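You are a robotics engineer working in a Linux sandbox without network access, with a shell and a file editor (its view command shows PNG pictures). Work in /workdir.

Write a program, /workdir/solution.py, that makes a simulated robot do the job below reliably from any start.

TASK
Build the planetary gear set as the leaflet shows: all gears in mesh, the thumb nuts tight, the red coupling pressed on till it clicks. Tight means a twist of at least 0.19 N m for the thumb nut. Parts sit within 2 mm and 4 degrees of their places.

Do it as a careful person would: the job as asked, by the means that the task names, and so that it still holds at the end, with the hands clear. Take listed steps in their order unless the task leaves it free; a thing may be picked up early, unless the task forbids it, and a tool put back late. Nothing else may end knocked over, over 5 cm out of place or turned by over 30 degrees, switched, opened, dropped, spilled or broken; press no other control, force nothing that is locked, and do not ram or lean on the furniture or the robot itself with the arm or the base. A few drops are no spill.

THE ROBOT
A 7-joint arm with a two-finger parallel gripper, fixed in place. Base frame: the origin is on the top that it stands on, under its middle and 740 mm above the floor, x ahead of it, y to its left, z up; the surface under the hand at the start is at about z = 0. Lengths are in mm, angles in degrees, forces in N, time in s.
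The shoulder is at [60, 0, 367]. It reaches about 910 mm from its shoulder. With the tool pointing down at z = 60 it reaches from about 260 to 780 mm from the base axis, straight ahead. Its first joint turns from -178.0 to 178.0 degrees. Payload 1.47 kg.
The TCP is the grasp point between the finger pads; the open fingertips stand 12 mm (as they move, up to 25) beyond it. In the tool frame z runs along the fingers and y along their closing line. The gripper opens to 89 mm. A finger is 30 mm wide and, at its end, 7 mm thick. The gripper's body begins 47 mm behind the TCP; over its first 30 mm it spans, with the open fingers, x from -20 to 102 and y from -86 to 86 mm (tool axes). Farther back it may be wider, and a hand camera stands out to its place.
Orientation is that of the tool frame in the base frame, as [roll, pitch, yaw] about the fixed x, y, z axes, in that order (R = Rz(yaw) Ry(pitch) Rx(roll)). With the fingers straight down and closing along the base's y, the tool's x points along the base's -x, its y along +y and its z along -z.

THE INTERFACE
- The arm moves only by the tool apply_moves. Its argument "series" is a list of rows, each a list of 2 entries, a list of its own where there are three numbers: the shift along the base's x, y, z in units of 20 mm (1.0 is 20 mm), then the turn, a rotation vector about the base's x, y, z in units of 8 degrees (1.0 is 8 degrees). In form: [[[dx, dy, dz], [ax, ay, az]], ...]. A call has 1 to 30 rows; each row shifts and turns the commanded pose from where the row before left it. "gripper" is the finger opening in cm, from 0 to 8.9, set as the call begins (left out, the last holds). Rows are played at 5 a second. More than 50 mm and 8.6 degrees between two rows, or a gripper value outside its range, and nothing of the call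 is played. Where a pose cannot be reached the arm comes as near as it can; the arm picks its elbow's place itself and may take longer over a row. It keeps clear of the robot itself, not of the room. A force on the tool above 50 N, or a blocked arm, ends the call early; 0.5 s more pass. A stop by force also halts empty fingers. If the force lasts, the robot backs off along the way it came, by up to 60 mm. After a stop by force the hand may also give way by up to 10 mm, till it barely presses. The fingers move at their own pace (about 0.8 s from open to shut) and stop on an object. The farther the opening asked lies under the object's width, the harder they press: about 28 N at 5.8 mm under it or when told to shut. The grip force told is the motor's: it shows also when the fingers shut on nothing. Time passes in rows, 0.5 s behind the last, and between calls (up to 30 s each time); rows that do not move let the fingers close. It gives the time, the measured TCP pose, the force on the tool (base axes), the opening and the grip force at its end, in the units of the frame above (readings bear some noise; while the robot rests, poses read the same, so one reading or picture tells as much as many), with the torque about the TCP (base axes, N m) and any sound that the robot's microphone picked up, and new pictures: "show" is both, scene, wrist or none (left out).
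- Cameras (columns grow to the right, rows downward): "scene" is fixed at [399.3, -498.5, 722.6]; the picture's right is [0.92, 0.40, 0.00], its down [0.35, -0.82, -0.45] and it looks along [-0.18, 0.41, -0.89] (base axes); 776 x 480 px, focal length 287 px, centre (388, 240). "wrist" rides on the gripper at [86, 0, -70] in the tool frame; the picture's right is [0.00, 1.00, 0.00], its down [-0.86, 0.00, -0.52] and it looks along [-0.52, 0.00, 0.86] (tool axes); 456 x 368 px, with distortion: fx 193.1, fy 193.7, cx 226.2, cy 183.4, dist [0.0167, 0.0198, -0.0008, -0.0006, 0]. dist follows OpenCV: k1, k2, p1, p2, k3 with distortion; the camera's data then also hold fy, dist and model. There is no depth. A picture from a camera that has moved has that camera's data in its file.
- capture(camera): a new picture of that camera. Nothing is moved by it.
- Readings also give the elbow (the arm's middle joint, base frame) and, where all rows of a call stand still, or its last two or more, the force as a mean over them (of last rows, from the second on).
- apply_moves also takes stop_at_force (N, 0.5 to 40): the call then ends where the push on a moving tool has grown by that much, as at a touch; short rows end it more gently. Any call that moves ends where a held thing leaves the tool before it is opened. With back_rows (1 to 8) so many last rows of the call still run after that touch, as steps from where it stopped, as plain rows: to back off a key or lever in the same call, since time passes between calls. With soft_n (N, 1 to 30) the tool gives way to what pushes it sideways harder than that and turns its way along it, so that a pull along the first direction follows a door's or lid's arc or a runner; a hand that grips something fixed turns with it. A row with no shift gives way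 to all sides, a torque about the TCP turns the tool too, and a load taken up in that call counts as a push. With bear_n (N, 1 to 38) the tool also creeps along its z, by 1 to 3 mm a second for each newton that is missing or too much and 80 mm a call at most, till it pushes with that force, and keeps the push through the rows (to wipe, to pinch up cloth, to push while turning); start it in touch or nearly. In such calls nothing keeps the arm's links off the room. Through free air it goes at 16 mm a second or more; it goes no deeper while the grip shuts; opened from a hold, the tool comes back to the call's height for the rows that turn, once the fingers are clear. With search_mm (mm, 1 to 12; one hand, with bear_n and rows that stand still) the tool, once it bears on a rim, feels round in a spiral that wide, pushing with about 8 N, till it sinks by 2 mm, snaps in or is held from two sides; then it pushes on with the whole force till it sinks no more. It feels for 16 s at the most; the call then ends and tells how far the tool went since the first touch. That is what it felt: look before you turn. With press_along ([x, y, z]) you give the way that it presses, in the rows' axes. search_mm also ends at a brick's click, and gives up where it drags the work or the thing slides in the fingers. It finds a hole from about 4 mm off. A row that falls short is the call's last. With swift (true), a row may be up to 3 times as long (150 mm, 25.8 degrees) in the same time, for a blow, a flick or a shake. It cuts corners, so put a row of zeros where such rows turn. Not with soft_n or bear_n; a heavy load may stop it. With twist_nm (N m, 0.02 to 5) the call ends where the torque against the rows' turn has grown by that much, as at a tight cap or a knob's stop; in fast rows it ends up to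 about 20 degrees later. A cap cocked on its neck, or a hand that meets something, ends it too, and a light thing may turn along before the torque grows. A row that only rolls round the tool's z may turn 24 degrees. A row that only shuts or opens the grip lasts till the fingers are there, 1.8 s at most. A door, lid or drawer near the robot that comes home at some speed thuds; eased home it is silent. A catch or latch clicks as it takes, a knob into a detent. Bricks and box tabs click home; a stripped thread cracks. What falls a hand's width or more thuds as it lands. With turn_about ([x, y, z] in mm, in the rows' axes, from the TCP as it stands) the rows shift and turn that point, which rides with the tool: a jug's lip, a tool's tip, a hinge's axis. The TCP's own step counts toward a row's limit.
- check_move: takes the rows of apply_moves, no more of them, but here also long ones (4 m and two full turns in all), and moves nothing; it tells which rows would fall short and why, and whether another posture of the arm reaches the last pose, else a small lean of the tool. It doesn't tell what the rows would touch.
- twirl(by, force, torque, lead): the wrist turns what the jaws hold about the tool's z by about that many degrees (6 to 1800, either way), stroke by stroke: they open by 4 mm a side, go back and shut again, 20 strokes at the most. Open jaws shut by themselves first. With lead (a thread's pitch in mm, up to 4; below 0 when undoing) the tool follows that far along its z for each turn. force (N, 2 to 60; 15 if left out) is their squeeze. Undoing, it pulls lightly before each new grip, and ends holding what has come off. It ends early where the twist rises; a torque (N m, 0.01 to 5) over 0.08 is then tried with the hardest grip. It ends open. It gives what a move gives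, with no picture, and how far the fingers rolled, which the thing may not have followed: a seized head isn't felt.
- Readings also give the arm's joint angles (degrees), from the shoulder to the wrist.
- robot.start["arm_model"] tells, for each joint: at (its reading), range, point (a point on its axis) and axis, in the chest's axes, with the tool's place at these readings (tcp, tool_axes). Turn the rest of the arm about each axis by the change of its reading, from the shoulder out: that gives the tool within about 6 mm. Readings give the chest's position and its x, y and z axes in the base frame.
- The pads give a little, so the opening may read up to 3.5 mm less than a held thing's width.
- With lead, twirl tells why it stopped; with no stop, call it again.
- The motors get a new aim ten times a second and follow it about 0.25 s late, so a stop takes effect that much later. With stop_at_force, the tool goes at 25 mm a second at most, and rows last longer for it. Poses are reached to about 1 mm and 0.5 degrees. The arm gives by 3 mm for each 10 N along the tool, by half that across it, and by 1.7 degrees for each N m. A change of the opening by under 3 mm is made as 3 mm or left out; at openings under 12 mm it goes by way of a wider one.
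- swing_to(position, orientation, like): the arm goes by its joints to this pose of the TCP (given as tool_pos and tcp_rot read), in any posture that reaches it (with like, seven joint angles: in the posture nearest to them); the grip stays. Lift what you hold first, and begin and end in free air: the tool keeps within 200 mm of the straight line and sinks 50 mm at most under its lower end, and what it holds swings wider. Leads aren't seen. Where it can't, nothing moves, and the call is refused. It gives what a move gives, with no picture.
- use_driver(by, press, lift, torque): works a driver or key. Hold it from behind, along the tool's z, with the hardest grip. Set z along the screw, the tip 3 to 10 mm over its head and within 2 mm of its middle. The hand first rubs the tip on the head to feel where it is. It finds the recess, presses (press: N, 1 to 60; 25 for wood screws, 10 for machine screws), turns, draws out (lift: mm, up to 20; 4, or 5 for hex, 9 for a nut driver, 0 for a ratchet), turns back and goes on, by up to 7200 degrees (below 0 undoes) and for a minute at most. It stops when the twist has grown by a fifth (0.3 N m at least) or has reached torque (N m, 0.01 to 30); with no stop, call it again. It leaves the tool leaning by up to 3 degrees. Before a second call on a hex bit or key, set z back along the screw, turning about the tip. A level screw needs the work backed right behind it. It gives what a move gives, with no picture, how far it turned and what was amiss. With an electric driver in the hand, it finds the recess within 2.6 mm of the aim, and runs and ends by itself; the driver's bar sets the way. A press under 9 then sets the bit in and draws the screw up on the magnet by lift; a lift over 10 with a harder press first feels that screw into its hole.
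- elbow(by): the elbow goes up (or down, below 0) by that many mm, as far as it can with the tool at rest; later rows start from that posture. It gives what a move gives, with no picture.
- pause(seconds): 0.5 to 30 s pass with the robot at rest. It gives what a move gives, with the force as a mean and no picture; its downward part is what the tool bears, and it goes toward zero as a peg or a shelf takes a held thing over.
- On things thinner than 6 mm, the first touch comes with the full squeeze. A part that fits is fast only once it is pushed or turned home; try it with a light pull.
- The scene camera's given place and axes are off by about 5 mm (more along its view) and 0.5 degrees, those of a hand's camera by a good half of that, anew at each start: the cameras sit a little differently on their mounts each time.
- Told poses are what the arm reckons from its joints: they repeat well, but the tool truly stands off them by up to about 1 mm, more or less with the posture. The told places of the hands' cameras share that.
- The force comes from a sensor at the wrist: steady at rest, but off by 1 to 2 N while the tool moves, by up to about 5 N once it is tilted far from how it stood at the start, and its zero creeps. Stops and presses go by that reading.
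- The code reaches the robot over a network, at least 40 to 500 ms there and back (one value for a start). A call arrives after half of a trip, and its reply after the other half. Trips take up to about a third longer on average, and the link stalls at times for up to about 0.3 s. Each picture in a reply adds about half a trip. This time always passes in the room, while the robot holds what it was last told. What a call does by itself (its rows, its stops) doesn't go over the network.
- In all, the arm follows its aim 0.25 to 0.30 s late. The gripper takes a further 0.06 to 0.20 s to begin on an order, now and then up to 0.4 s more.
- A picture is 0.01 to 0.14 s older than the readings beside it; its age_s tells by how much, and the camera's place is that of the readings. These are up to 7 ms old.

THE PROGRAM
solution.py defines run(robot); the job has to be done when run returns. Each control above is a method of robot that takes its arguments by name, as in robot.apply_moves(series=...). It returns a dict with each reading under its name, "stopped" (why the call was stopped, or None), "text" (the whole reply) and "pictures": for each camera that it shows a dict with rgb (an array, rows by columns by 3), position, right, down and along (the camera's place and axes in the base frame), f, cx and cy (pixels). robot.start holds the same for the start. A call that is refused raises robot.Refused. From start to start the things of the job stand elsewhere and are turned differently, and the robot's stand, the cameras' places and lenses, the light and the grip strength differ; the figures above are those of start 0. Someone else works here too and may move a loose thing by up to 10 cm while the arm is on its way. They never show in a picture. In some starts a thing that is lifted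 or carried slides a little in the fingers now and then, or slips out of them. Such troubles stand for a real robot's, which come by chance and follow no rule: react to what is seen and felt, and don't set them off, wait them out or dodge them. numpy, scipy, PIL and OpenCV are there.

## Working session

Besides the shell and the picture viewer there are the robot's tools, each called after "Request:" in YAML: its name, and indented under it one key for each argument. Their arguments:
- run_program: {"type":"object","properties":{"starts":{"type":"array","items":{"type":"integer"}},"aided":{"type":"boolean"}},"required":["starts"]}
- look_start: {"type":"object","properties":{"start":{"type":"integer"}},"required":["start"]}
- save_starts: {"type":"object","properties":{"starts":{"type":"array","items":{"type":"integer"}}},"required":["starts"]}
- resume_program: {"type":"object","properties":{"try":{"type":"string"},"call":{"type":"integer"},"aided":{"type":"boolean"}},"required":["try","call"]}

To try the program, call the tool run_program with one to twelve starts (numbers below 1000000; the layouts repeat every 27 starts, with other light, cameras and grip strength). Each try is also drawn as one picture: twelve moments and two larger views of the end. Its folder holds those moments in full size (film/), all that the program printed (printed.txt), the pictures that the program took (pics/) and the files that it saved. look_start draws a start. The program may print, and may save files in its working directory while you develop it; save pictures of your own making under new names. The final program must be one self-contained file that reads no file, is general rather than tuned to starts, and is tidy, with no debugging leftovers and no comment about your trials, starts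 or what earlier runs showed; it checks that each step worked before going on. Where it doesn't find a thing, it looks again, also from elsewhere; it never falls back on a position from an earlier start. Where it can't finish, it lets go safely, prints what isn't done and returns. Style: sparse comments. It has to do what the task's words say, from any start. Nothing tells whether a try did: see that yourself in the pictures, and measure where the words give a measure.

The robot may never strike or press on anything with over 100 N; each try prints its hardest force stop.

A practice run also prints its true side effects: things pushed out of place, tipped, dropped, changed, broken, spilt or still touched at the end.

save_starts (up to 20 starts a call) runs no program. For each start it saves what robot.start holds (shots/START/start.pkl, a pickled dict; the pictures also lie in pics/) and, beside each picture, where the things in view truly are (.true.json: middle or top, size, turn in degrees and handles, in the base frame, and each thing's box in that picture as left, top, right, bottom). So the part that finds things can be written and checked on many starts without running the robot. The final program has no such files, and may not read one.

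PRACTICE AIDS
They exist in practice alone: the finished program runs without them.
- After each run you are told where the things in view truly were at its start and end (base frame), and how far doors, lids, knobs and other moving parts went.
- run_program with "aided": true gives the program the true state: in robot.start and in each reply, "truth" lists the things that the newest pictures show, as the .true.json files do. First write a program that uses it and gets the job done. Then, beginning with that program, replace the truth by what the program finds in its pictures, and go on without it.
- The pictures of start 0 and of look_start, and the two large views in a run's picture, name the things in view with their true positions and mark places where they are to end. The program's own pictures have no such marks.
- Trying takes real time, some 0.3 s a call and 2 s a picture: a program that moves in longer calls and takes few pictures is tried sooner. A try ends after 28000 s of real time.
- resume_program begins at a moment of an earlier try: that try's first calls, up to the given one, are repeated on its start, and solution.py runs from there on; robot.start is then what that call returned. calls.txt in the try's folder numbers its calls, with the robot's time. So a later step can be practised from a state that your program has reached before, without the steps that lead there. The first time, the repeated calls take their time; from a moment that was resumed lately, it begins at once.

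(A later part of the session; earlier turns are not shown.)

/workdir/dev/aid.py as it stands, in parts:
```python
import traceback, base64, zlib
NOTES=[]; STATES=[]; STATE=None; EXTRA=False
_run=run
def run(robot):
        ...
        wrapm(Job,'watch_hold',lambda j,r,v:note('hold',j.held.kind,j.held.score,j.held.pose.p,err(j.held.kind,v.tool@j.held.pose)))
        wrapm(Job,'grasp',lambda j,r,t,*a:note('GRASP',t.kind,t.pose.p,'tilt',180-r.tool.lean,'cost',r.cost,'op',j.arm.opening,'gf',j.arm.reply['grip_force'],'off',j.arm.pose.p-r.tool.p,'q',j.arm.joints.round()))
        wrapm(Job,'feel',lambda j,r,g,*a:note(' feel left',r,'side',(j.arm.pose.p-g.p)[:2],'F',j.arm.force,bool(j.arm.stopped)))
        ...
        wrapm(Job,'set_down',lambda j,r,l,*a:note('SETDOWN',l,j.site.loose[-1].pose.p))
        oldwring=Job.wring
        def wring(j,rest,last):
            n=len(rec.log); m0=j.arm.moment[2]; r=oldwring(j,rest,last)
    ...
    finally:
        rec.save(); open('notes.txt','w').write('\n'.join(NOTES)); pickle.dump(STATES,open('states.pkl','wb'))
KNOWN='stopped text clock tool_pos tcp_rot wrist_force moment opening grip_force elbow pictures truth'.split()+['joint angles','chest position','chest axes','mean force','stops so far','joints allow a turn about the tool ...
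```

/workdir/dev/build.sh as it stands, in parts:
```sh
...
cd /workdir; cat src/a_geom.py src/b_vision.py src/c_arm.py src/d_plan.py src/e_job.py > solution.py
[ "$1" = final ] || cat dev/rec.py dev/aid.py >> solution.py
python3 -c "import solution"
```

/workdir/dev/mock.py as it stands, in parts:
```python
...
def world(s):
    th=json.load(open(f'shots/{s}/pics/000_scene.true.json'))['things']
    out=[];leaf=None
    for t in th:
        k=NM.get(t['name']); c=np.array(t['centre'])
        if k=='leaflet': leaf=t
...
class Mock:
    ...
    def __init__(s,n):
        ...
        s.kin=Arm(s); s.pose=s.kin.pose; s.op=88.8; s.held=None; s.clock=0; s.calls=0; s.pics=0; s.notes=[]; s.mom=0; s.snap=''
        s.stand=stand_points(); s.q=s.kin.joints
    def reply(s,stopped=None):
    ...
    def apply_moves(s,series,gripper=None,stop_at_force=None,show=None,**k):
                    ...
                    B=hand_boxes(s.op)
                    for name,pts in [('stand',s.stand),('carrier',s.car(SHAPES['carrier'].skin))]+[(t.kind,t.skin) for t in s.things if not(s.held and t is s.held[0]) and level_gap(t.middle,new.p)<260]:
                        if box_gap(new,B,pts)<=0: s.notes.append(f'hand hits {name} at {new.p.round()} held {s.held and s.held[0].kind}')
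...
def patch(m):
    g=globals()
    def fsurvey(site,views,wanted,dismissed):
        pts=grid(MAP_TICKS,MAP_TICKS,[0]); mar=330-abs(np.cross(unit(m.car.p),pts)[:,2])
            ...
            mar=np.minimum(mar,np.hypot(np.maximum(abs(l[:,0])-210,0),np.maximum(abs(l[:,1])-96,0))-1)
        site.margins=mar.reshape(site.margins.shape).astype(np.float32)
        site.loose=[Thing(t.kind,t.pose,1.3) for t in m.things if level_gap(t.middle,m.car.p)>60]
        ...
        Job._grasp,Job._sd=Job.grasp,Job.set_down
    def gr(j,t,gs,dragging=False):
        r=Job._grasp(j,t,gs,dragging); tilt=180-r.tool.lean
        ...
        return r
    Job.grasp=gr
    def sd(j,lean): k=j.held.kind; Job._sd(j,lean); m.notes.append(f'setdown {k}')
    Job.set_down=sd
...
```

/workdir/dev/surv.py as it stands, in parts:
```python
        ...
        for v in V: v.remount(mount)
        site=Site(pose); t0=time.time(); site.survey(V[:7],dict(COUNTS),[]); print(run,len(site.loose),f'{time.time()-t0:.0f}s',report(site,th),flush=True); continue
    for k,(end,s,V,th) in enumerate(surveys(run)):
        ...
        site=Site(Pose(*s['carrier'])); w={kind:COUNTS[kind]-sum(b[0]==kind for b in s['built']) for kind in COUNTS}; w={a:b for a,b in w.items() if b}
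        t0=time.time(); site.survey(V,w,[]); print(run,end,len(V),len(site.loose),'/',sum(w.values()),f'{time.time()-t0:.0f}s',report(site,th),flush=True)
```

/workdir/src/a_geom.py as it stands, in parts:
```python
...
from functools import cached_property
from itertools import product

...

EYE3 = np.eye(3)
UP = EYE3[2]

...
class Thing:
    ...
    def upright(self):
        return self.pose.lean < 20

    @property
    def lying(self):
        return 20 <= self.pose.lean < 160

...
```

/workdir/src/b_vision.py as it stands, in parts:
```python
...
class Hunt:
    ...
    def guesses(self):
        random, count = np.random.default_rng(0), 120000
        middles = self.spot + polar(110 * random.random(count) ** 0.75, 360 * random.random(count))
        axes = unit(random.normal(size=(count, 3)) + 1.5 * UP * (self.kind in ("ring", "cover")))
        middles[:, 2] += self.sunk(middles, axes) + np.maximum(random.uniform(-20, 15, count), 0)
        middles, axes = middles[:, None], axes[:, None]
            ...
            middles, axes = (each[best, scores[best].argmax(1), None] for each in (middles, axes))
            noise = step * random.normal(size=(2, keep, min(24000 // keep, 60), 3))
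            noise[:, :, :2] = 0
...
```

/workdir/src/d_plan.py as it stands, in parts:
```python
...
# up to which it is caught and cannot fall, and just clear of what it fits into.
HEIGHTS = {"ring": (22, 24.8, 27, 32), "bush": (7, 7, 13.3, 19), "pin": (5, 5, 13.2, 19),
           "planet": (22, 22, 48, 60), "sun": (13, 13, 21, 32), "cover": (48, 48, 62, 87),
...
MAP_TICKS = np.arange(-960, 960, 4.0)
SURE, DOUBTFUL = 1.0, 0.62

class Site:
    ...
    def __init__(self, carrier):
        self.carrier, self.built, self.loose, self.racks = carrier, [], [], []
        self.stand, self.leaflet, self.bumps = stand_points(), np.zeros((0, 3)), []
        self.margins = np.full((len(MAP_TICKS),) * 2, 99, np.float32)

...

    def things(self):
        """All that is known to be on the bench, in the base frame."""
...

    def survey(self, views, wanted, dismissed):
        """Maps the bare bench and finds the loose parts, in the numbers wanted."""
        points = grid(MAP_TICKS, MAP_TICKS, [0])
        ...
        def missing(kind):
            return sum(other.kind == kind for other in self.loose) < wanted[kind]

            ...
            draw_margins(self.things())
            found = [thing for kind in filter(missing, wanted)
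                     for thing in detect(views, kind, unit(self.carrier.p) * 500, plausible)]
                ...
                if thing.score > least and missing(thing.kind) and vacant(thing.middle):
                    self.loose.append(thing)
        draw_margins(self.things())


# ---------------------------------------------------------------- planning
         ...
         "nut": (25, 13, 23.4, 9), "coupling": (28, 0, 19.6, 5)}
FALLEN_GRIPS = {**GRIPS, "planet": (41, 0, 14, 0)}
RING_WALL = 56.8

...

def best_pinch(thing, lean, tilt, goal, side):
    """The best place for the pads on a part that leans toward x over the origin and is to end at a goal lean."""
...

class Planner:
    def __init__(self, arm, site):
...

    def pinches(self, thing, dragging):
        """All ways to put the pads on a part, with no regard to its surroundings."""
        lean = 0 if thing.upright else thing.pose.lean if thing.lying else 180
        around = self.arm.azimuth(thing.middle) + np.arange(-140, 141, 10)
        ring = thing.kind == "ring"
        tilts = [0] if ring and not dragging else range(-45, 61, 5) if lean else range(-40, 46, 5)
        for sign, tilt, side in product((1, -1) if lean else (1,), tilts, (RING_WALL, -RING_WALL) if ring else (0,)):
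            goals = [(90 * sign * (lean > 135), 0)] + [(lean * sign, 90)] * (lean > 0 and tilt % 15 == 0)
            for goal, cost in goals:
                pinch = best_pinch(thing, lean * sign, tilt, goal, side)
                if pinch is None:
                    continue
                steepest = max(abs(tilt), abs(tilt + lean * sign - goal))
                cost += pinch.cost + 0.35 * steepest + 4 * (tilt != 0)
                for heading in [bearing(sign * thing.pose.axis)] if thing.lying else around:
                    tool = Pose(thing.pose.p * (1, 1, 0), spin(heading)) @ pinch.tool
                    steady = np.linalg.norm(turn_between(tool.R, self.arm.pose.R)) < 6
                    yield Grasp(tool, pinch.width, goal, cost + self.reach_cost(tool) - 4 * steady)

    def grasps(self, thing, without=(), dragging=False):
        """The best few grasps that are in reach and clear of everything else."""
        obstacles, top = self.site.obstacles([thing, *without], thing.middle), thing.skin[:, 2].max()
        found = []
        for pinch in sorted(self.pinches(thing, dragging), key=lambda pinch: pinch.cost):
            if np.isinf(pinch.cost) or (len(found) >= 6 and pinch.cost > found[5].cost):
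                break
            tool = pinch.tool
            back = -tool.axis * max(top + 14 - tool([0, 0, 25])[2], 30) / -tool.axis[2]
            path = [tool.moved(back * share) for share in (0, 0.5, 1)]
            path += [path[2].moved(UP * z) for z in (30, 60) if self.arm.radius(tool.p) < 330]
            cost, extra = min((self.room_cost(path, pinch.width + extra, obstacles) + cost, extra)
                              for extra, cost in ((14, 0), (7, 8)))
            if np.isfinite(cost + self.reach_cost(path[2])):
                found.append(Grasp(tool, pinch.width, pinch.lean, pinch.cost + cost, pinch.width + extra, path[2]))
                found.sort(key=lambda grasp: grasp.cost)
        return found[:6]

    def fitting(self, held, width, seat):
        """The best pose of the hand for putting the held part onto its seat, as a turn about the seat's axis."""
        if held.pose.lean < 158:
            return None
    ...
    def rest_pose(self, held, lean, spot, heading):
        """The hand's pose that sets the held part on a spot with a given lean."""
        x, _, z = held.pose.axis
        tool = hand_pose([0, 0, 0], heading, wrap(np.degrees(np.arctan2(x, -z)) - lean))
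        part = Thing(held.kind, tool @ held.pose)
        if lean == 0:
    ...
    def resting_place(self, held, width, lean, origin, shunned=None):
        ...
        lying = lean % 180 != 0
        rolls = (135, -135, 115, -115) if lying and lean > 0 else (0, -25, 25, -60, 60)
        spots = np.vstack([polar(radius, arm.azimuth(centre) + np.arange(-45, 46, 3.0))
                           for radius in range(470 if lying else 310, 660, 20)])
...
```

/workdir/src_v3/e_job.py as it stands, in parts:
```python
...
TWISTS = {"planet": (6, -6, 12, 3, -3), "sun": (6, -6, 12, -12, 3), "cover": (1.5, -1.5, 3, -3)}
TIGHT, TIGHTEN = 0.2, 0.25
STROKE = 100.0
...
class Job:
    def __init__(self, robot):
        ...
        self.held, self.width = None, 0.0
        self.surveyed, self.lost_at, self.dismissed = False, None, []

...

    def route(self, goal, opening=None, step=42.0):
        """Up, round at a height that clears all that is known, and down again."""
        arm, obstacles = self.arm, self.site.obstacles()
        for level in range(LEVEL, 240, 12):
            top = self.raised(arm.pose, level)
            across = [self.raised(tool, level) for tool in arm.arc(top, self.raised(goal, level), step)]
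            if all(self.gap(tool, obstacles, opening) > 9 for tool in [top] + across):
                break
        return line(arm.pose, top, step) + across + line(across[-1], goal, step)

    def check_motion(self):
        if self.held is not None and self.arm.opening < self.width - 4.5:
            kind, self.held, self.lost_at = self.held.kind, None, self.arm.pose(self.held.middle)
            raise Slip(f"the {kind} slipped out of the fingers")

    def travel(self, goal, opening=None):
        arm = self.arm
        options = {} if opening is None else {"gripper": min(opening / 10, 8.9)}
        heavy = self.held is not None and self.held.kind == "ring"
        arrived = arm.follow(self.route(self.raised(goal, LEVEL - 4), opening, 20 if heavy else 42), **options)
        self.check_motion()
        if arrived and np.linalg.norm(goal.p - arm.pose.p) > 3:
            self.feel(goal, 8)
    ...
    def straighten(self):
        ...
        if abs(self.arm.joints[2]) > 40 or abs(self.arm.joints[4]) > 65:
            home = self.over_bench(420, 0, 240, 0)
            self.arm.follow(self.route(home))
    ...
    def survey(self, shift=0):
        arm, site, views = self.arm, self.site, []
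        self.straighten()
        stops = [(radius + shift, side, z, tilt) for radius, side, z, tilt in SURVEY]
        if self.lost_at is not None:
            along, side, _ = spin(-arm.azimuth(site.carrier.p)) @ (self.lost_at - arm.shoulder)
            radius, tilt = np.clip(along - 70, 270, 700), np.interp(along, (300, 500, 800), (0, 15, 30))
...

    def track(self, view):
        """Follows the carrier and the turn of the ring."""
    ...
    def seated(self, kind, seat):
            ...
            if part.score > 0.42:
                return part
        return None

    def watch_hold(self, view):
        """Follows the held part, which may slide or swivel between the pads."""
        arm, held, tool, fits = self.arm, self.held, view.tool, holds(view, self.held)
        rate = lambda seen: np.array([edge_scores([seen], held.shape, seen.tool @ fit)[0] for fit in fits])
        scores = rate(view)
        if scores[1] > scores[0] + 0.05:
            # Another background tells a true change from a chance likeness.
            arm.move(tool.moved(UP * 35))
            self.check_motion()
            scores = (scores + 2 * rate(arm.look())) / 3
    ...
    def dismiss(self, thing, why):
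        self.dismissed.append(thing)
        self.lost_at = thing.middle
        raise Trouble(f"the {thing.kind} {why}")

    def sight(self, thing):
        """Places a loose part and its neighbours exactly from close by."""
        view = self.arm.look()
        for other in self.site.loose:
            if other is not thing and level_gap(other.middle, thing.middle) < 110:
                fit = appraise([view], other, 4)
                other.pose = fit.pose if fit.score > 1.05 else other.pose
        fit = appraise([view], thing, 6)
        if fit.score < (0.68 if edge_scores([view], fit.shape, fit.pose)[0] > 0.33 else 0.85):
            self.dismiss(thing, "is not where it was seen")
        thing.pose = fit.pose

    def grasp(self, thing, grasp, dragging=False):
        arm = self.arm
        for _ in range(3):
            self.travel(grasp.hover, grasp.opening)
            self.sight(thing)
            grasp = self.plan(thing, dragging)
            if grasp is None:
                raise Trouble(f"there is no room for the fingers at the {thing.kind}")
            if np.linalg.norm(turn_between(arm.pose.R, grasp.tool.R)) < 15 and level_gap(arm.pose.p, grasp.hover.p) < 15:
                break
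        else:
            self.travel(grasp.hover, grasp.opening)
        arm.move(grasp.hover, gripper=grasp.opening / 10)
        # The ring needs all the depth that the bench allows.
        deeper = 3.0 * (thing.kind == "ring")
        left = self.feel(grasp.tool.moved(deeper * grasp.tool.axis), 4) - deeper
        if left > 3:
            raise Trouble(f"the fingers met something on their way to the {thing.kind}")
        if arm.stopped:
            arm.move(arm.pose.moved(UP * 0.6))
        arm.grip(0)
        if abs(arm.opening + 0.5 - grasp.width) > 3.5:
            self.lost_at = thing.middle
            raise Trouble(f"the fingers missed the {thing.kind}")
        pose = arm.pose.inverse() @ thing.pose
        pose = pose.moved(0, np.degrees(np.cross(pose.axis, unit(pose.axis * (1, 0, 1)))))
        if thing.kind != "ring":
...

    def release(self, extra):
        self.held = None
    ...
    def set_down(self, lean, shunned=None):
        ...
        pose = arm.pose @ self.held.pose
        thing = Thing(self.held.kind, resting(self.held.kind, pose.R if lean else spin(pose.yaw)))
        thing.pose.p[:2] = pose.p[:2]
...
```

```bash
cd /workdir; python3 - <<'EOF'
exec(open('dev/ed.py').read())
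sub('G','return self.pose.lean < 20\n','return self.pose.lean < 30\n')
sub('G','return 20 <= self.pose.lean < 160','return 30 <= self.pose.lean < 160')
sub('G','EYE3 = np.eye(3)\n','RANDOM = np.random.default_rng(0)\nEYE3 = np.eye(3)\n')
sub('V','''        random, count = np.random.default_rng(0), 120000
        middles = self.spot + polar(110 * random.random(count) ** 0.75, 360 * random.random(count))
        axes = unit(random.normal(''','''        count = 160000
        middles = self.spot + polar(110 * RANDOM.random(count) ** 0.75, 360 * RANDOM.random(count))
        axes = unit(RANDOM.normal(''')
sub('V','np.maximum(random.uniform','np.maximum(RANDOM.uniform')
sub('V','step * random.normal','step * RANDOM.normal')

# ---- site
sub('D','''        self.stand, self.leaflet, self.bumps = stand_points(), np.zeros((0, 3)), []
''','''        self.stand, self.leaflet, self.bumps, self.hints = stand_points(), np.zeros((0, 3)), [], []
''')
sub('D','''                    self.loose.append(thing)
        draw_margins(self.things())
''','''                    self.loose.append(thing)
        self.hints = sorted((thing for thing in found if vacant(thing.middle)), key=lambda thing: -thing.score)
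        draw_margins(self.things())
''')
sub('D','''    def things(self):''','''    def wanted(self, kind):
        return COUNTS[kind] - sum(part.kind == kind for part in self.built)

    def count(self, kind, least=0.0):
        return sum(thing.kind == kind and thing.score > least for thing in self.loose)

    def things(self):''')
sub('D','def survey(self, views, wanted, dismissed):\n        """Maps the bare bench and finds the loose parts, in the numbers wanted."""','def survey(self, views, dismissed):\n        """Maps the bare bench and finds the parts that are still wanted."""')
sub('D','return sum(other.kind == kind for other in self.loose) < wanted[kind]','return self.count(kind) < self.wanted(kind)')
sub('D','filter(missing, wanted)','filter(missing, COUNTS)')

# ---- planner
between('D','FALLEN_GRIPS = ','RING_WALL','''# Where else a fallen part can be gripped.
SPARE_GRIPS = {"planet": (41, 0, 14, 0), "sun": (33, 10, 24, 0)}
''')
between('D','def best_pinch(','class Planner','''def rest_lean(kind, lean):
    return min((rest for rest, _ in RESTS[kind]), key=lambda rest: abs(rest - lean))


def pad_places(kind, grip, lean, tilt, goal, side):
    """Places for the pads on a part that leans toward x over the origin and is to end at a goal lean."""
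    width, first, last, clear = grip
    part = Thing(kind, resting(kind, turn([0, lean, 0])))
    spine, reach = part.pose(grid([0], [side], np.arange(first, last, 0.5))), tip_reach(width)
    set_down = resting(kind, turn([0, goal, 0])) @ part.pose.inverse()
    attitude, outline, options = hand_pose([0, 0, 0], 0, tilt), corners(hand_boxes(width + 6)), []
    heights = [(height, 0) for height in (1.5, 4, 7, 10, 16, 24, 32)] if lean else [(clear, 0), (1.5, 14)]
    # Held near the pads' edge, the bush gets past the posts.
    aside = 10 * (kind == "bush" and not lean)
    for share, x, (height, cost) in product((0.5, 0.25, 0.8), (0, -8, aside or 8), heights):
        tool = attitude.moved(spine[int(share * len(spine))] - x * attitude.R[:, 0])
        tips = tool([[-15, 0, reach], [15, 0, reach]])[:, 2].min()
        tool = tool.moved(tool.axis * (tips - height) / -tool.axis[2])
        local = tool.inverse()(spine)
        bitten = local[(abs(local[:, 0]) < 13.5) & (local[:, 2] < reach - bool(lean)) & (local[:, 2] > reach - 32)]
        bite, room = len(bitten) / 2, (set_down @ tool)(outline)[:, 2].min()
        if bite >= 5 and tool(outline)[:, 2].min() > 0.5 and room > 0.5:
            cost += 2.5 * max(12 - bite, 0) - 0.2 * bite + 0.3 * abs(bitten[:, 0].mean() - aside)
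            cost += 2 * (goal != lean) * max(4 - room, 0) + 2 * bool(lean) * max(bitten[:, 2].mean() + 6 - reach, 0)
            options.append(Grasp(tool, width, goal, cost))
    boxes, skin = hand_boxes(width + 1.6), part.skin
    return (option for option in sorted(options, key=lambda option: option.cost)
            if side or box_gap(option.tool, boxes, skin) > 0.5)


''')
between('D','    def pinches(self','    def fitting(self','''    def pinches(self, thing, dragging):
        """All ways to put the pads on a part, with no regard to its surroundings."""
        kind, ring, floor = thing.kind, thing.kind == "ring", UP * thing.skin[:, 2].min()
        lean = 0 if thing.upright else thing.pose.lean if thing.lying else 180
        base = Pose(thing.pose.p, tilting(thing.pose.axis)) if thing.upright else Pose(thing.pose.p * (1, 1, 0) + floor)
        around = self.arm.azimuth(thing.middle) + np.arange(-140, 141, 10)
        tilts = [0] if ring and not dragging else range(-45, 61, 5) if lean else range(-40, 46, 5)
        grips = [GRIPS[kind]] + ([SPARE_GRIPS[kind]] if lean and kind in SPARE_GRIPS else [])
        for grip, sign, tilt, side in product(grips, (1, -1) if lean else (1,), tilts,
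                                              (RING_WALL, -RING_WALL) if ring else (0,)):
            goals = [(sign * rest_lean(kind, 90) * (lean > 135), 0)]
            goals += [(sign * rest_lean(kind, lean), 90)] * (lean > 0 and tilt % 15 == 0)
            for goal, cost in goals:
                cost += 0.35 * max(abs(tilt), abs(tilt + lean * sign - goal)) + 4 * (tilt != 0)
                pinches = islice(pad_places(kind, grip, lean * sign, tilt, goal, side),
                                 40 if thing.lying else 4 if thing.stray else 1)
                for pinch, heading in product(pinches, [bearing(sign * thing.pose.axis)] if thing.lying else around):
                    yield Grasp(base @ Pose(np.zeros(3), spin(heading)) @ pinch.tool, pinch.width, goal, cost + pinch.cost)
        if abs(lean - 90) < 25 and kind not in ("ring", "cover"):
            # By its ends, a part comes away from whatever it has rolled against.
            ends = thing.pose([[0, 0, 0], [0, 0, thing.shape.height]])
            width = level_gap(*ends) + 2
            for side, x, depth in product((90, -90), (0, -7, 7, -11, 11), (6, 3)):
                heading = bearing(thing.pose.axis) + side
                z = max(ends[:, 2].min() - depth, floor[2] + 1.5) + tip_reach(width)
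                tool = hand_pose(ends.mean(0) * (1, 1, 0) + polar(x, heading, z), heading)
                yield Grasp(tool, width, lean, 120 + abs(x) - depth)

    def grasps(self, thing, without=(), dragging=False):
        """The best few grasps that are in reach and clear of everything else."""
        obstacles = self.site.obstacles([thing, *without], thing.middle)
        close = obstacles[(level_gap(obstacles, thing.middle) < thing.shape.radius + 45) & (obstacles[:, 2] < 100)]
        top = max(thing.skin[:, 2].max(), close[:, 2].max(initial=0) * thing.stray)
        pinches, found = list(self.pinches(thing, dragging)), []
        for pinch in pinches:
            steady = np.trace(pinch.tool.R.T @ self.arm.pose.R) > 2.989
            pinch.cost += self.reach_cost(pinch.tool) - 4 * steady
        for pinch in sorted(pinches, key=lambda pinch: pinch.cost):
            tool = pinch.tool
            if np.isinf(pinch.cost) or (len(found) >= 6 and pinch.cost > found[5].cost):
                break
            if box_gap(tool, hand_boxes(pinch.width + 4)[:4], close) < 1:
                continue
            back = -tool.axis * max(top + 14 - tool([0, 0, 25])[2], 30) / -tool.axis[2]
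            path = [tool.moved(back * share) for share in (0, 0.5, 1)]
            path += [path[2].moved(UP * z) for z in (30, 60) if self.arm.radius(tool.p) < 330]
            cost, extra = min((self.room_cost(path, pinch.width + extra, obstacles) + cost, extra)
                              for extra, cost in ((14, 0), (7, 8), (4, 25)))
            if np.isfinite(cost + self.reach_cost(path[2])):
                found.append(Grasp(tool, pinch.width, pinch.lean, pinch.cost + cost, pinch.width + extra, path[2]))
                found.sort(key=lambda grasp: grasp.cost)
                found = [grasp for k, grasp in enumerate(found)
                         if not any(np.allclose(grasp.tool.R, other.tool.R) for other in found[:k])]
        return found[:6]

    def lookouts(self, spot):
        """Free poses of the hand from which its camera sees a spot from five well spread directions."""
        obstacles, options = self.site.obstacles(near=spot), []
        floor = max(obstacles[(level_gap(obstacles, spot) < 60) & (obstacles[:, 2] < 99), 2].max(initial=0) + 25, 75)
        boxes = hand_boxes(89)
        for roll, tilt, distance in product(range(-135, 136, 45), range(-30, 46, 15), (70, 95, 125, 160)):
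            tool = hand_pose(spot, self.arm.azimuth(spot) + roll, tilt)
            tool = tool.moved(-tool.R @ (30, 0, distance))
            way, points = unit(tool([86, 0, -70]) - spot), tool(corners(boxes))
            cost = 0.3 * self.reach_cost(tool) + 0.15 * distance + 0.1 * abs(tilt) + 200 * max(0.8 - way[2], 0)
            cost += 0.3 * max((30 - self.site.margin(points) - 0.4 * points[:, 2]).max(), 0)
            if np.isfinite(cost) and points[:, 2].min() > floor and box_gap(tool, boxes, obstacles) > 15:
                options.append((tool, way, cost))
        chosen = []
        apart = lambda way: min([40] + [np.degrees(np.arccos(min(way @ other, 1))) for _, other, _ in chosen])
        while options and len(chosen) < 5:
            chosen.append(options.pop(int(np.argmax([apart(way) - cost for _, way, cost in options]))))
        return sorted((tool for tool, _, _ in chosen), key=lambda tool: wrap(heading_of(tool) - self.arm.azimuth(spot)))

''')
sub('D','''        tool = hand_pose([0, 0, 0], heading, wrap(np.degrees(np.arctan2(x, -z)) - lean))
''','''        tool = hand_pose([0, 0, 0], heading, wrap(np.degrees(np.arctan2(x, -z)) - lean) if abs(y) < 0.7 else 0)
''')
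sub('D','x, _, z = held.pose.axis','x, y, z = held.pose.axis')
sub('G','from itertools import product','from itertools import islice, product')

# ---- job
sub('J','TIGHT, TIGHTEN = 0.2, 0.25','TIGHT, TIGHTEN = 0.22, 0.27')
sub('J','self.surveyed, self.lost_at, self.dismissed = False, None, []','self.surveyed, self.lost, self.dismissed = False, [], []')
between('J','    def route(self','    def travel','''    def route(self, goal, opening=None, step=42.0):
        """Up, round at a height that clears all that is known, and down again."""
        arm, obstacles, best = self.arm, self.site.obstacles(), (-1, None)
        # The way round the leaflet leads over the middle of the bench.
        middle = self.over_bench((arm.radius(arm.pose.p) + arm.radius(goal.p)) / 2, 0, 0, 0)
        for via, level in product(([], [middle]), range(LEVEL, 200, 12)):
            stops = [self.raised(tool, level) for tool in [arm.pose, *via, goal]]
            across = [self.raised(tool, level) for a, b in zip(stops, stops[1:]) for tool in arm.arc(a, b, step)]
            gap = min(self.gap(tool, obstacles, opening) for tool in stops[:1] + across)
            if gap > best[0]:
                best = (gap, line(arm.pose, stops[0], step) + across + line(across[-1], goal, step))
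            if gap > 9:
                break
        return best[1]

    def check_motion(self):
        if self.held is not None and self.arm.opening < self.width - 4.5:
            self.lost.append(Thing(self.held.kind, self.arm.pose @ self.held.pose))
            self.held = None
            raise Slip(f"the {self.lost[-1].kind} slipped out of the fingers")

''')
sub('J','self.over_bench(420, 0, 240, 0)','self.over_bench(420, 0, 330, 0)')
between('J','''        if self.lost_at is not None:
            along''','    def track','''        if self.lost:
            along, side, _ = spin(-arm.azimuth(site.carrier.p)) @ (self.lost[-1].middle - arm.shoulder)
            radius, tilt = np.clip(along - 70, 270, 700), np.interp(along, (300, 500, 800), (0, 15, 30))
            stops += [(radius, np.clip(side, -40, 40) + aside, 135, tilt) for aside in (-50, 50)]
        for stop in stops:
            self.travel(self.over_bench(*stop), 89)
            views.append(arm.look())
        before = self.lost[::-1] + [thing for thing in site.loose if thing.score > SURE and thing not in self.lost]
        site.survey(views, self.dismissed)
        self.surveyed, self.lost = True, []
        for old in before:
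            expected = min(sum(thing.kind == old.kind for thing in before), site.wanted(old.kind))
            there = any(thing.score > SURE and level_gap(thing.middle, old.middle) < 10 for thing in site.loose)
            if site.count(old.kind, SURE) < expected and not there:
                spots = [old.middle] + [site.carrier.p] * int(40 < level_gap(old.middle, site.carrier.p) < 170)
                if not any(self.hunt(old.kind, spot) for spot in spots):
                    self.lost.append(old)

    def hunt(self, kind, spot):
        """Looks from all round for a part that may lie on or against other things."""
        arm, site, views = self.arm, self.site, []
        spot = spot * (1, 1, 0) + UP * (15 + 0.4 * site.assembly().height * (level_gap(spot, site.carrier.p) < 60))
        for tool in self.planner.lookouts(spot):
            if arm.can_follow(self.route(tool, 89)):
                self.travel(tool, 89)
                views.append(arm.look())
        if len(views) < 2:
            return False
        known = [thing for thing in site.things() if thing not in site.loose or thing.score > SURE]
        stray = Hunt(views, kind, spot, known).best()
        if stray.score < STRAY:
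            return False
        stray.score += SURE
        site.loose = [stray] + [thing for thing in site.loose
                                if thing.score > SURE or level_gap(stray.skin, thing.middle).min() > 10]
        if site.count(kind) > site.wanted(kind):
            site.loose.remove(min((thing for thing in site.loose if thing.kind == kind), key=lambda thing: thing.score))
        return True

''')
sub('D','SURE, DOUBTFUL = 1.0, 0.62','SURE, DOUBTFUL, STRAY = 0.95, 0.62, 0.36')
sub('J','        self.lost_at = thing.middle\n        raise Trouble(f"the {thing.kind} {why}")','        self.lost.append(thing)\n        raise Trouble(f"the {thing.kind} {why}")')
between('J','    def sight(self','        arm.move(grasp.hover, gripper','''    def sight(self, thing):
        """Places a loose part and its neighbours exactly from close by."""
        view = self.arm.look()
        for other in self.site.loose:
            if other is not thing and not other.stray and level_gap(other.middle, thing.middle) < 110:
                fit = appraise([view], other, 4)
                other.pose = fit.pose if fit.score > 1.05 else other.pose
        fit = appraise([view], thing, 6)
        edges = edge_scores([view], fit.shape, fit.pose)[0]
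        if edges < 0.45 and fit.score < (0.68 if edges > 0.33 else 0.85):
            self.dismiss(thing, "is not where it was seen")
        thing.pose = fit.pose

    def approach(self, thing, dragging=False):
        """Brings the open hand over a part; gives the grasp, if a closer look still leaves room for one."""
        arm, grasp = self.arm, self.plan(thing, dragging)
        for looks in (0,) if thing.stray else (3, 2, 1, 0):
            if grasp is None:
                break
            self.travel(grasp.hover, grasp.opening)
            if looks:
                self.sight(thing)
                grasp = self.plan(thing, dragging)
                if (grasp and np.linalg.norm(turn_between(arm.pose.R, grasp.tool.R)) < 15
                        and level_gap(arm.pose.p, grasp.hover.p) < 15):
                    break
        return grasp

    def fumbled(self, thing, why):
        """Keeps the next grasp away from where the fingertips are now."""
        arm = self.arm
        self.site.bumps.append(arm.pose(grid([-8, 8], np.array([-1, 1]) * (arm.opening / 2 + 4), [tip_reach(arm.opening)])))
        self.lost.append(thing)
        raise Trouble(f"the fingers {why} the {thing.kind}")

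    def grasp(self, thing, grasp):
        arm = self.arm
''')
sub('J','''        arm.move(grasp.hover, gripper=grasp.opening / 10)
''','''        arm.move(grasp.hover, gripper=min(grasp.opening / 10, 8.9))
''')
between('J','''            raise Trouble(f"the fingers met something on''','    def release','''            self.fumbled(thing, "met something on their way to")
        if arm.stopped:
            arm.move(arm.pose.moved(UP * 0.6))
        arm.grip(0)
        if abs(arm.opening + 0.5 - grasp.width) > 3.5:
            self.fumbled(thing, "missed")
        # The pads have squared and centred the part.
        pose = arm.pose.inverse() @ thing.pose
        if abs(pose.axis[1]) < 0.7:
            pose = pose.moved(0, np.degrees(np.cross(pose.axis, unit(pose.axis * (1, 0, 1)))))
        if thing.kind != "ring":
            pose.p[1] = -pose.axis[1] * thing.shape.height / 2
        self.site.loose.remove(thing)
        self.held, self.width, self.site.bumps = Thing(thing.kind, pose), arm.opening, []

''')
sub('J','''        thing = Thing(self.held.kind, resting(self.held.kind, pose.R if lean else spin(pose.yaw)))
''','''        thing = Thing(self.held.kind, resting(self.held.kind, pose.R if lean else spin(pose.yaw)), 1.2)
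''')
between('J','''        shift, grasp = self.planner.drag(ring)''','        self.arm.move(self.arm.pose.moved(shift','''        shift = self.planner.drag(ring)
        grasp = None if shift is None else self.approach(ring, True)
        if grasp is None:
            return False
        self.grasp(ring, grasp)
''')
sub('J','Pose(pose.p * (1, 1, 0), spin(pose.yaw))))','Pose(pose.p * (1, 1, 0), spin(pose.yaw)), 1.2))')
between('J','    def clear_away','''        ring, grasps = thing.kind''','''    def lift(self, thing):
        """Picks a part up if there is room; tells the lean that it is to be set down with."""
        grasp = self.approach(thing)
        if grasp is None:
            return None
        self.grasp(thing, grasp)
        self.withdraw(45)
        return grasp.lean

    def clear_away(self, others, thing):
        """Moves one of the parts that are in a thing's way."""
        for other in others:
            lean = self.lift(other)
            if lean is not None:
                self.set_down(lean, thing.middle)
                return True
        return False

    def make_way(self, thing):
''')
between('J','''            self.dismiss(thing, "cannot be reached")''','    # -------- fitting','''            self.dismiss(thing, "cannot be reached")

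    def choose(self, kind):
        """What has fallen onto the carrier, else the easiest part of a kind: it may be in the way of the others."""
        site = self.site
        for shift in (0, 35):
            if not self.surveyed:
                self.survey(shift)
                spots = [hint.middle for hint in site.hints if hint.kind == kind][:1 + bool(shift)] + [site.carrier.p]
                for spot in spots:
                    if not site.count(kind):
                        self.hunt(kind, spot)
            things = [thing for thing in site.loose if thing.stray and level_gap(thing.middle, site.carrier.p) < 80]
            things = things or [thing for thing in site.loose if thing.kind == kind]
            if things:
                return min(things, key=lambda thing: abs(self.arm.radius(thing.middle) - 450) - 1000 * thing.stray
                           + 300 * (not thing.upright) + 600 * max(1.1 - thing.score, 0))
            self.surveyed = False
        raise Trouble(f"no {kind} was found")

''')
sub('J','twists, searches = list(TWISTS.get(kind, ())), 2','twists, searches = list(TWISTS.get(kind, ())), 0 if kind == "ring" else 2')
sub('D','"ring": (22, 24.8, 27, 32)','"ring": (22, 24.8, 29.5, 32)')
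between('J','''        arm, twists = self.arm, [self.arm.moment''','    def tighten','''        arm, twists, held = self.arm, [self.arm.moment[2] - rest], 0.0
        while held < TIGHTEN and wrap(heading_of(arm.pose) - last_heading) > -6 and len(twists) < 40:
            arm.roll(-2)
            twists.append(arm.moment[2] - rest)
            held = max(held, np.mean(twists[-2:]))
        return held

''')
sub('J','''        for _ in range(34):
            rest''','''        for stroke in range(34):
            rest''')
sub('J','''            arm.roll(wrap(heading - STROKE / 2 - heading_of(arm.pose) + 90) - 90, twist_nm=0.1)
            if arm.stopped:
                twist = self.wring(rest, heading - STROKE / 2)
''','''            pace = 4.5 if twist > 0.08 else 9 if stroke > 18 else 22
            arm.roll(wrap(heading - STROKE / 2 - heading_of(arm.pose) + 90) - 90, pace, twist_nm=0.1)
            if arm.stopped:
                twist = max(twist, self.wring(rest, heading - STROKE / 2))
''')
between('J','''        lean = self.take(self.choose(kind))''','''            angle = self.planner.fitting''','''        thing = self.choose(kind)
        self.straighten()
        lean = self.lift(thing)
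        if lean is None:
            self.make_way(thing)
            return False
        for _ in range(3 if lean == 0 and thing.kind == kind else 0):
''')
sub('J','''        self.straighten()
        thing = self.choose(kind)''','''        thing = self.choose(kind)''')
sub('J','''                placed |= isinstance(trouble, Slip) and level_gap(self.lost_at, self.letting_go(kind, index).p) < 15
''','''                placed |= (isinstance(trouble, Slip) and self.lost[-1].kind == kind
                           and level_gap(self.lost[-1].middle, self.letting_go(kind, index).p) < 15)
''')
sub('J','''                    placed = False
                    raise Trouble(f"the {kind} is not on its seat")''','''                    placed = False
                    self.lost = [thing for thing in self.lost if thing.kind != kind]
                    self.lost.append(Thing(kind, self.letting_go(kind, index)))
                    raise Trouble(f"the {kind} is not on its seat")''')
EOF
sed -n '/def make_way/,/def choose/p;/def recover/,/^def run/p' src/e_job.py
```

```text
    def make_way(self, thing):
        ring, grasps = thing.kind == "ring", self.planner.grasps
        others = sorted((other for other in self.site.loose
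                         if other is not thing and level_gap(other.skin, thing.middle).min() < 170),
                        key=lambda other: level_gap(other.middle, thing.middle))
        if not (self.clear_away((other for other in others[:4] if grasps(thing, [other])), thing)
                or (ring and self.pull_in(thing))
                or (grasps(thing, others, ring) and self.clear_away(others, thing))):
            self.dismiss(thing, "cannot be reached")

    def choose(self, kind):
    def recover(self):
        """Gets the hand empty and clear."""
        self.surveyed = False
        if self.held is not None:
            try:
                self.withdraw(45)
                self.set_down(0 if (self.arm.pose @ self.held.pose).lean < 45 else
                              np.copysign(90, self.held.pose.axis[0]))
                return
            except Trouble:
                if self.held is not None:
                    self.feel(self.arm.pose.moved(-UP * 150))
        self.release(6)

    def fit(self, kind, index):
        """One try at getting a part from the bench onto its seat; tells whether it was let go there."""
        thing = self.choose(kind)
        self.straighten()
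        lean = self.lift(thing)
        if lean is None:
            self.make_way(thing)
            return False
        for _ in range(3 if lean == 0 and thing.kind == kind else 0):
            angle = self.planner.fitting(self.held, self.width, self.letting_go(kind, index))
            if angle is None:
                break
            if self.insert(kind, index, angle):
                self.release(6)
                return True
            self.withdraw(45)
        self.set_down(lean)
        return False

    def secure(self, kind, seat):
        """Makes a placed part fast where it needs that; gives the part once it is seen on its seat."""
        if kind == "nut" and not self.tighten(seat):
            return None
        if kind == "coupling" and not self.press_coupling():
            return None
        return self.seated(kind, seat)

    def step(self, kind, index):
        site, placed, troubles = self.site, False, 0
        for _ in range(24):
            try:
                placed = placed or self.fit(kind, index)
                part = self.secure(kind, site.seat(kind, index)) if placed else None
                if part is not None:
                    site.built.append(part)
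                    return
                if placed:
                    placed = False
                    self.lost = [thing for thing in self.lost if thing.kind != kind]
                    self.lost.append(Thing(kind, self.letting_go(kind, index)))
                    raise Trouble(f"the {kind} is not on its seat")
            except Trouble as trouble:
                print(f"{kind}: {trouble}")
                troubles += 1
                # What slips right over its seat may fall onto it.
                placed |= (isinstance(trouble, Slip) and self.lost[-1].kind == kind
                           and level_gap(self.lost[-1].middle, self.letting_go(kind, index).p) < 15)
                self.recover()
                if troubles == 7:
                    break
        raise Trouble(f"the {kind} could not be fitted")

    def build(self):
        for attempt in range(3):
            try:
                if attempt == 0 or not self.place_carrier(range(0, 360, 3)):
                    self.find_carrier()
                self.calibrate()
                break
            except Trouble:
                if attempt == 2:
                    raise
        for kind, index in STEPS:
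            self.step(kind, index)


def run(robot):
```

```bash
cd /workdir; python3 - <<'EOF'
exec(open('dev/ed.py').read())
sub('J','''                    self.lost = [thing for thing in self.lost if thing.kind != kind]
                    self.lost.append(Thing(kind, self.letting_go(kind, index)))
''','')
sub('J','''                return part
        return None

    def watch_hold''','''                return part
        site, place = self.site, self.site.carrier @ seat
        self.lost = [thing for thing in self.lost if thing.kind != kind]
        stray = self.hunt(kind, place.p)
        if stray is None:
            self.lost.append(Thing(kind, place))
        elif np.linalg.norm(stray.pose.p - place.p) < 1.5 and stray.pose.lean < 4:
            site.loose.remove(stray)
            return Thing(kind, Pose(seat.p, spin(stray.pose.yaw - site.carrier.yaw)))
        return None

    def watch_hold''')
sub('J','''        if len(views) < 2:
            return False''','''        if len(views) < 2:
            return None''')
sub('J','''        if stray.score < STRAY:
            return False''','''        if stray.score < STRAY:
            return None''')
sub('J','''key=lambda thing: thing.score))
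        return True''','''key=lambda thing: thing.score))
        return stray''')
sub('J','''            site.loose.remove(min((thing for thing in site.loose if thing.kind == kind), key=lambda thing: thing.score))''','''            site.loose.remove(min((thing for thing in site.loose[1:] if thing.kind == kind), key=lambda thing: thing.score))''')
sub('D','''for height in (1.5, 4, 7, 10, 16, 24, 32)] if lean else [(clear, 0), (1.5, 14)]
''','''for height in (1.5, 4, 7, 10, 16, 24, 32)]
    heights = heights if lean else [(clear, 0), (clear + 2.6, 10), (1.5, 14)]
    shares = (0.5, 0.25, 0.8) if tilt or lean % 180 else (0.5,)
''')
sub('D','product((0.5, 0.25, 0.8), (0, -8, aside or 8), heights)','product(shares, (0, -8, aside or 8), heights)')
sub('D','40 if thing.lying else 4 if thing.stray else 1','40 if thing.lying else 9 if thing.stray else 1')
sub('D','''        rolls = (135, -135, 115, -115) if lying and lean > 0 else (0, -25, 25, -60, 60)
''','''        rolls = [roll for roll in (0, -25, 25, -60, 60, -90, 90, -115, 115, -135, 135) if not lying
                 or (self.rest_pose(held, lean, centre, roll) @ held.pose).axis[0] < -0.35]
''')
sub('J','''                self.set_down(0 if (self.arm.pose @ self.held.pose).lean < 45 else
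                              np.copysign(90, self.held.pose.axis[0]))''','''                lean = rest_lean(self.held.kind, (self.arm.pose @ self.held.pose).lean)
                self.set_down(np.copysign(lean, self.held.pose.axis[0]))''')
between('J','    def fumbled','    def grasp','''    def fumbled(self, thing, grasp, why):
        """Keeps the next grasp away from where the fingertips have been."""
        tips = grid([-8, 8], np.array([-1, 1]) * (grasp.opening / 2 + 4), [tip_reach(grasp.opening)])
        self.site.bumps.append(self.arm.pose(tips))
        self.lost.append(thing)
        raise Trouble(f"the fingers {why} the {thing.kind}")

''')
sub('J','self.fumbled(thing, "met','self.fumbled(thing, grasp, "met')
sub('J','self.fumbled(thing, "missed','self.fumbled(thing, grasp, "missed')
sub('J','''        self.dismissed.append(thing)
''','''        self.dismissed.append(thing)
        self.site.bumps = []
''')

# dev tools
sub('dev/aid.py',"wrapm(Job,'grasp',lambda j,r,t,*a:note(","wrapm(Job,'grasp',lambda j,_,t,r:note(")
sub('dev/aid.py',"        oldwring=Job.wring\n","""        wrapm(Hunt,'best',lambda h,r:note('HUNT',h.kind,len(h.views),r.score,r.pose(h.middle),err(r.kind,r.pose)) or HUNTS.append(dict(call=len(rec.log)-1,n=len(h.views),kind=h.kind,spot=h.spot,known=[(t.kind,t.pose.p,t.pose.R) for t in h.known],mount=MOUNT[0])))
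        wrapm(Job,'calibrate',lambda j,r:MOUNT.__setitem__(0,j.arm.mount))
        oldins=Job.insert; dropped=set(); rng=np.random.default_rng(int(abs(robot.start['pictures']['scene']['position'][0])*1000))
        car=[t for t in robot.start.get('truth') or [] if t['name']=='planet carrier']
        first=[s for (x,y),s in DROPS.items() if car and np.hypot(car[0]['centre'][0]-x,car[0]['centre'][1]-y)<3]
        def insert(j,k,i,a):
            if first and STEPS.index((k,i))>=first[0] and (k,i) not in dropped:
                dropped.add((k,i)); seat=j.letting_go(k,i); spot=j.site.carrier.p+polar(rng.uniform(5,DROP_R),rng.uniform(0,360),max(74,j.site.assembly().height+9))
                j.travel(Pose(spot,spun(seat,[a])[0].R)@j.held.pose.inverse())
                j.arm.move(j.arm.pose.moved(polar(20,rng.uniform(0,360),2)),8,gripper=(j.arm.opening+5)/10); j.arm.move(j.arm.pose.moved(UP*45)); j.arm.grip(0); note('DROP',k,j.site.carrier.inverse()(spot)); j.arm.pose=j.arm.pose.moved(-UP*45)
                try: j.check_motion()
                finally: j.arm.pose=j.arm.pose.moved(UP*45)
            return oldins(j,k,i,a)
        Job.insert=insert
        oldstep=Job.step
        def step(j,k,i):
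            if j.arm.reply['clock']>LIMIT: raise Trouble('time limit of this test')
            oldstep(j,k,i)
        Job.step=step
        oldwring=Job.wring
""")
sub('dev/aid.py',"STATE=None;","STATE=None; HUNTS=[]; MOUNT=[None]; DROPS={}; DROP_R=80; LIMIT=1e9;")
sub('dev/aid.py',"pickle.dump(STATES,open('states.pkl','wb'))","pickle.dump(STATES,open('states.pkl','wb')); pickle.dump(HUNTS,open('hunts.pkl','wb'))")
sub('dev/mock.py','def fsurvey(site,views,wanted,dismissed):','def fsurvey(site,views,dismissed):')
sub('dev/mock.py',"        site.margins=mar.reshape","            site.leaflet=m.leafpts\n        site.margins=mar.reshape")
sub('dev/mock.py',"        s.stand=stand_points();","        s.leafpts=Pose(np.array(s.leaf['centre'])*(1,1,0),spin(s.leaf['yaw']))(leaflet_points()-(0,96.5,0)) if s.leaf else np.array([[9e3,0,0]])\n        s.stand=stand_points();")
sub('dev/mock.py',"[('stand',s.stand),","[('stand',s.stand),('leaflet',s.leafpts),")
between('dev/mock.py',"    def gr(j,t,gs,dragging=False):","    Job.grasp=gr","""    def gr(j,t,r):
        Job._grasp(j,t,r); tilt=180-r.tool.lean
        if r.cost>20 or tilt>1: m.notes.append(f'{t.kind} r{j.arm.radius(t.middle):.0f} cost {r.cost:.0f} tilt {tilt:.0f} lean {t.pose.lean:.0f}>{r.lean:.0f}')
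""")
sub('dev/mock.py',"def sd(j,lean): k=j.held.kind; Job._sd(j,lean);","def sd(j,lean,*a): k=j.held.kind; Job._sd(j,lean,*a);")
sub('dev/mock.py',"0,0.3))","0,0.4))")
sub('dev/mock.py',"th=json.load(open(f'shots/{s}/pics/000_scene.true.json'))['things']","th=json.load(open(f'shots/{s}/pics/000_scene.true.json'))['things']\n    import glob\n    if not any(t['name']=='leaflet' for t in th):\n        for f in glob.glob(f'runs/*_start{s}/log.pkl')[-1:]: th+=[t for m,k,d in pickle.load(open(f,'rb'))[:30] for t in d.get('truth') or [] if t['name']=='leaflet'][:1]")
EOF
sed -i 's/site.survey(V\[:7\],dict(COUNTS),\[\])/site.survey(V[:7],[])/; s/t0=time.time(); site.survey(V,w,\[\])/site.built=[Thing(t[0],Pose(t[1],t[2]),t[3]) for t in s["built"]]; t0=time.time(); site.survey(V,[])/' dev/surv.py
dev/build.sh; (python3 dev/mock.py 0 2 10 14 22 20 9 24 5 8 11 13 15 > /tmp/m1.txt 2>&1 &) ; python3 dev/mock.py 1 3 6 7 12 16 17 18 19 21 25 26 > /tmp/m2.txt 2>&1; sleep 45; cat /tmp/m1.txt /tmp/m2.txt | cut -c1-420
```

```text
== 0 14
The gear set is built.
   cpu 20 clock 924 calls 576 pics 74: planet r749 cost 19 tilt 15 lean 0>0; sun r777 cost 4 tilt 25 lean 0>0; setdown sun; cover r151 cost 23 tilt 25 lean 0>0; setdown cover
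== 2 14
The gear set is built.
   cpu 18 clock 940 calls 585 pics 74: planet r115 cost 26 tilt 35 lean 0>0; setdown planet; sun r195 cost 2 tilt 20 lean 0>0; coupling r797 cost 12 tilt 35 lean 0>0; setdown coupling
== 10 14
The gear set is built.
   cpu 40 clock 1038 calls 637 pics 86: bush r106 cost 40 tilt 35 lean 0>0; setdown bush; pin r777 cost 9 tilt 25 lean 0>0; setdown pin; planet r767 cost 21 tilt 25 lean 0>0; setdown planet; sun r629 cost 83 tilt 0 lean 104>104; setdown sun; sun r650 cost 41 tilt 35 lean 104>0; cover r263 cost 13 tilt 10 lean 0>0; nut r805 cost 16 tilt 35 lean 0>0; setdown nut
== 14 14
The gear set is built.
   cpu 26 clock 959 calls 592 pics 77: planet r147 cost 35 tilt 35 lean 0>0; setdown planet; nut r212 cost 7 tilt 15 lean 0>0; nut r162 cost 12 tilt 25 lean 0>0; setdown nut; coupling r771 cost 8 tilt 25 lean 0>0; setdown coupling
== 22 14
The gear set is built.
   cpu 20 clock 938 calls 578 pics 74: bush r768 cost 35 tilt 20 lean 0>0; setdown bush; pin r330 cost 45 tilt 55 lean 97>0; pin hits planet at [ 223. -269.   32.]; setdown pin; sun r225 cost 0 tilt 15 lean 0>0; nut r219 cost 6 tilt 10 lean 0>0
== 20 14
The gear set is built.
   cpu 22 clock 938 calls 586 pics 74: pin r100 cost 32 tilt 40 lean 0>0; setdown pin; sun r191 cost 2 tilt 20 lean 0>0; cover r788 cost 24 tilt 30 lean 0>0; setdown cover
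== 9 14
The gear set is built.
   cpu 17 clock 888 calls 555 pics 68: pin r195 cost 6 tilt 20 lean 0>0; cover r762 cost 20 tilt 20 lean 0>0
== 24 14
The gear set is built.
   cpu 19 clock 913 calls 562 pics 71: pin r228 cost 5 tilt 10 lean 0>0; planet r217 cost 16 tilt 15 lean 0>0; cover r831 cost 35 tilt 45 lean 0>0; setdown cover; coupling r733 cost 4 tilt 10 lean 0>0
== 5 14
The gear set is built.
   cpu 20 clock 938 calls 581 pics 74: bush r114 cost 37 tilt 35 lean 0>0; setdown bush; pin r715 cost 2 tilt 5 lean 0>0; planet r770 cost 21 tilt 25 lean 0>0; setdown planet; sun r728 cost -2 tilt 10 lean 0>0; cover r219 cost 16 tilt 15 lean 0>0
== 8 14
The gear set is built.
   cpu 18 clock 927 calls 572 pics 72: ring r775 cost 11 tilt 25 lean 0>0; pin r209 cost 5 tilt 15 lean 0>0; planet r125 cost 26 tilt 35 lean 0>0; setdown planet; nut r233 cost 5 tilt 10 lean 0>0; nut r212 cost 7 tilt 15 lean 0>0
== 11 14
The gear set is built.
   cpu 20 clock 916 calls 561 pics 71: pin r721 cost 2 tilt 10 lean 0>0; pin r743 cost 4 tilt 15 lean 0>0; sun r782 cost 4 tilt 25 lean 0>0; setdown sun; cover r198 cost 25 tilt 20 lean 0>0
== 13 14
The gear set is built.
   cpu 20 clock 935 calls 581 pics 74: bush r223 cost 23 tilt 10 lean 0>0; setdown bush; pin r766 cost 20 tilt 35 lean 0>0; setdown pin; sun r771 cost 2 tilt 20 lean 0>0
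== 15 14
The gear set is built.
   cpu 18 clock 908 calls 566 pics 71: pin r188 cost 6 tilt 20 lean 0>0; coupling r809 cost 15 tilt 40 lean 0>0; setdown coupling
== 1 14
The gear set is built.
   cpu 19 clock 962 calls 596 pics 77: pin r780 cost 9 tilt 25 lean 0>0; setdown pin; planet r769 cost 21 tilt 25 lean 0>0; setdown planet; nut r705 cost 4 tilt 5 lean 0>0; coupling r172 cost 18 tilt 30 lean 0>0; setdown coupling
== 3 14
The gear set is built.
   cpu 18 clock 933 calls 581 pics 74: sun r220 cost 0 tilt 15 lean 0>0; cover r789 cost 24 tilt 30 lean 0>0; setdown cover; coupling r769 cost 8 tilt 25 lean 0>0; setdown coupling
== 6 14
The gear set is built.
   cpu 17 clock 910 calls 566 pics 71: planet r222 cost 16 tilt 15 lean 0>0; cover r792 cost 25 tilt 30 lean 0>0; setdown cover
== 7 14
The gear set is built.
   cpu 17 clock 953 calls 587 pics 75: ring r778 cost 11 tilt 25 lean 0>0; pin r221 cost 4 tilt 15 lean 0>0; planet r141 cost 26 tilt 35 lean 0>0; setdown planet; cover r726 cost 19 tilt 10 lean 0>0; setdown cover
== 12 14
The gear set is built.
   cpu 52 clock 920 calls 570 pics 71: bush r154 cost 35 tilt 25 lean 0>0; setdown bush; planet r755 cost 19 tilt 20 lean 0>0; nut r722 cost 63 tilt 10 lean 0>0; nut r766 cost 10 tilt 20 lean 0>0
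== 16 14
The gear set is built.
   cpu 16 clock 911 calls 562 pics 71: pin r227 cost 2 tilt 10 lean 0>0; sun r186 cost 3 tilt 20 lean 0>0; cover r821 cost 30 tilt 45 lean 0>0; setdown cover
== 17 14
The gear set is built.
   cpu 17 clock 922 calls 566 pics 71: pin r196 cost 9 tilt 20 lean 0>0; pin r194 cost 6 tilt 20 lean 0>0; planet r190 cost 21 tilt 20 lean 0>0; cover r810 cost 28 tilt 40 lean 0>0; setdown cover
== 18 14
The gear set is built.
   cpu 17 clock 885 calls 551 pics 68: sun r712 cost -2 tilt 5 lean 0>0; nut r749 cost 7 tilt 15 lean 0>0
== 19 14
The gear set is built.
   cpu 18 clock 916 calls 562 pics 71: pin r234 cost 1 tilt 10 lean 0>0; pin r195 cost 6 tilt 20 lean 0>0; sun r214 cost 0 tilt 15 lean 0>0; cover r783 cost 24 tilt 25 lean 0>0; setdown cover
== 21 14
The gear set is built.
   cpu 19 clock 935 calls 585 pics 74: cover r807 cost 28 tilt 35 lean 0>0; setdown cover; nut r216 cost 10 tilt 10 lean 0>0; nut r208 cost 7 tilt 15 lean 0>0; coupling r805 cost 14 tilt 40 lean 0>0; setdown coupling
== 25 14
The gear set is built.
   cpu 23 clock 943 calls 581 pics 74: planet r194 cost 21 tilt 20 lean 0>0; sun r223 cost 0 tilt 15 lean 0>0; cover r794 cost 59 tilt 45 lean 0>0; setdown cover; coupling r793 cost 12 tilt 35 lean 0>0; setdown coupling
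== 26 14
The gear set is built.
   cpu 25 clock 943 calls 581 pics 74: pin r718 cost 2 tilt 10 lean 0>0; sun r733 cost -0 tilt 10 lean 0>0; nut r735 cost 31 tilt 40 lean 0>0; setdown nut; coupling r187 cost 19 tilt 25 lean 0>0; setdown coupling
```

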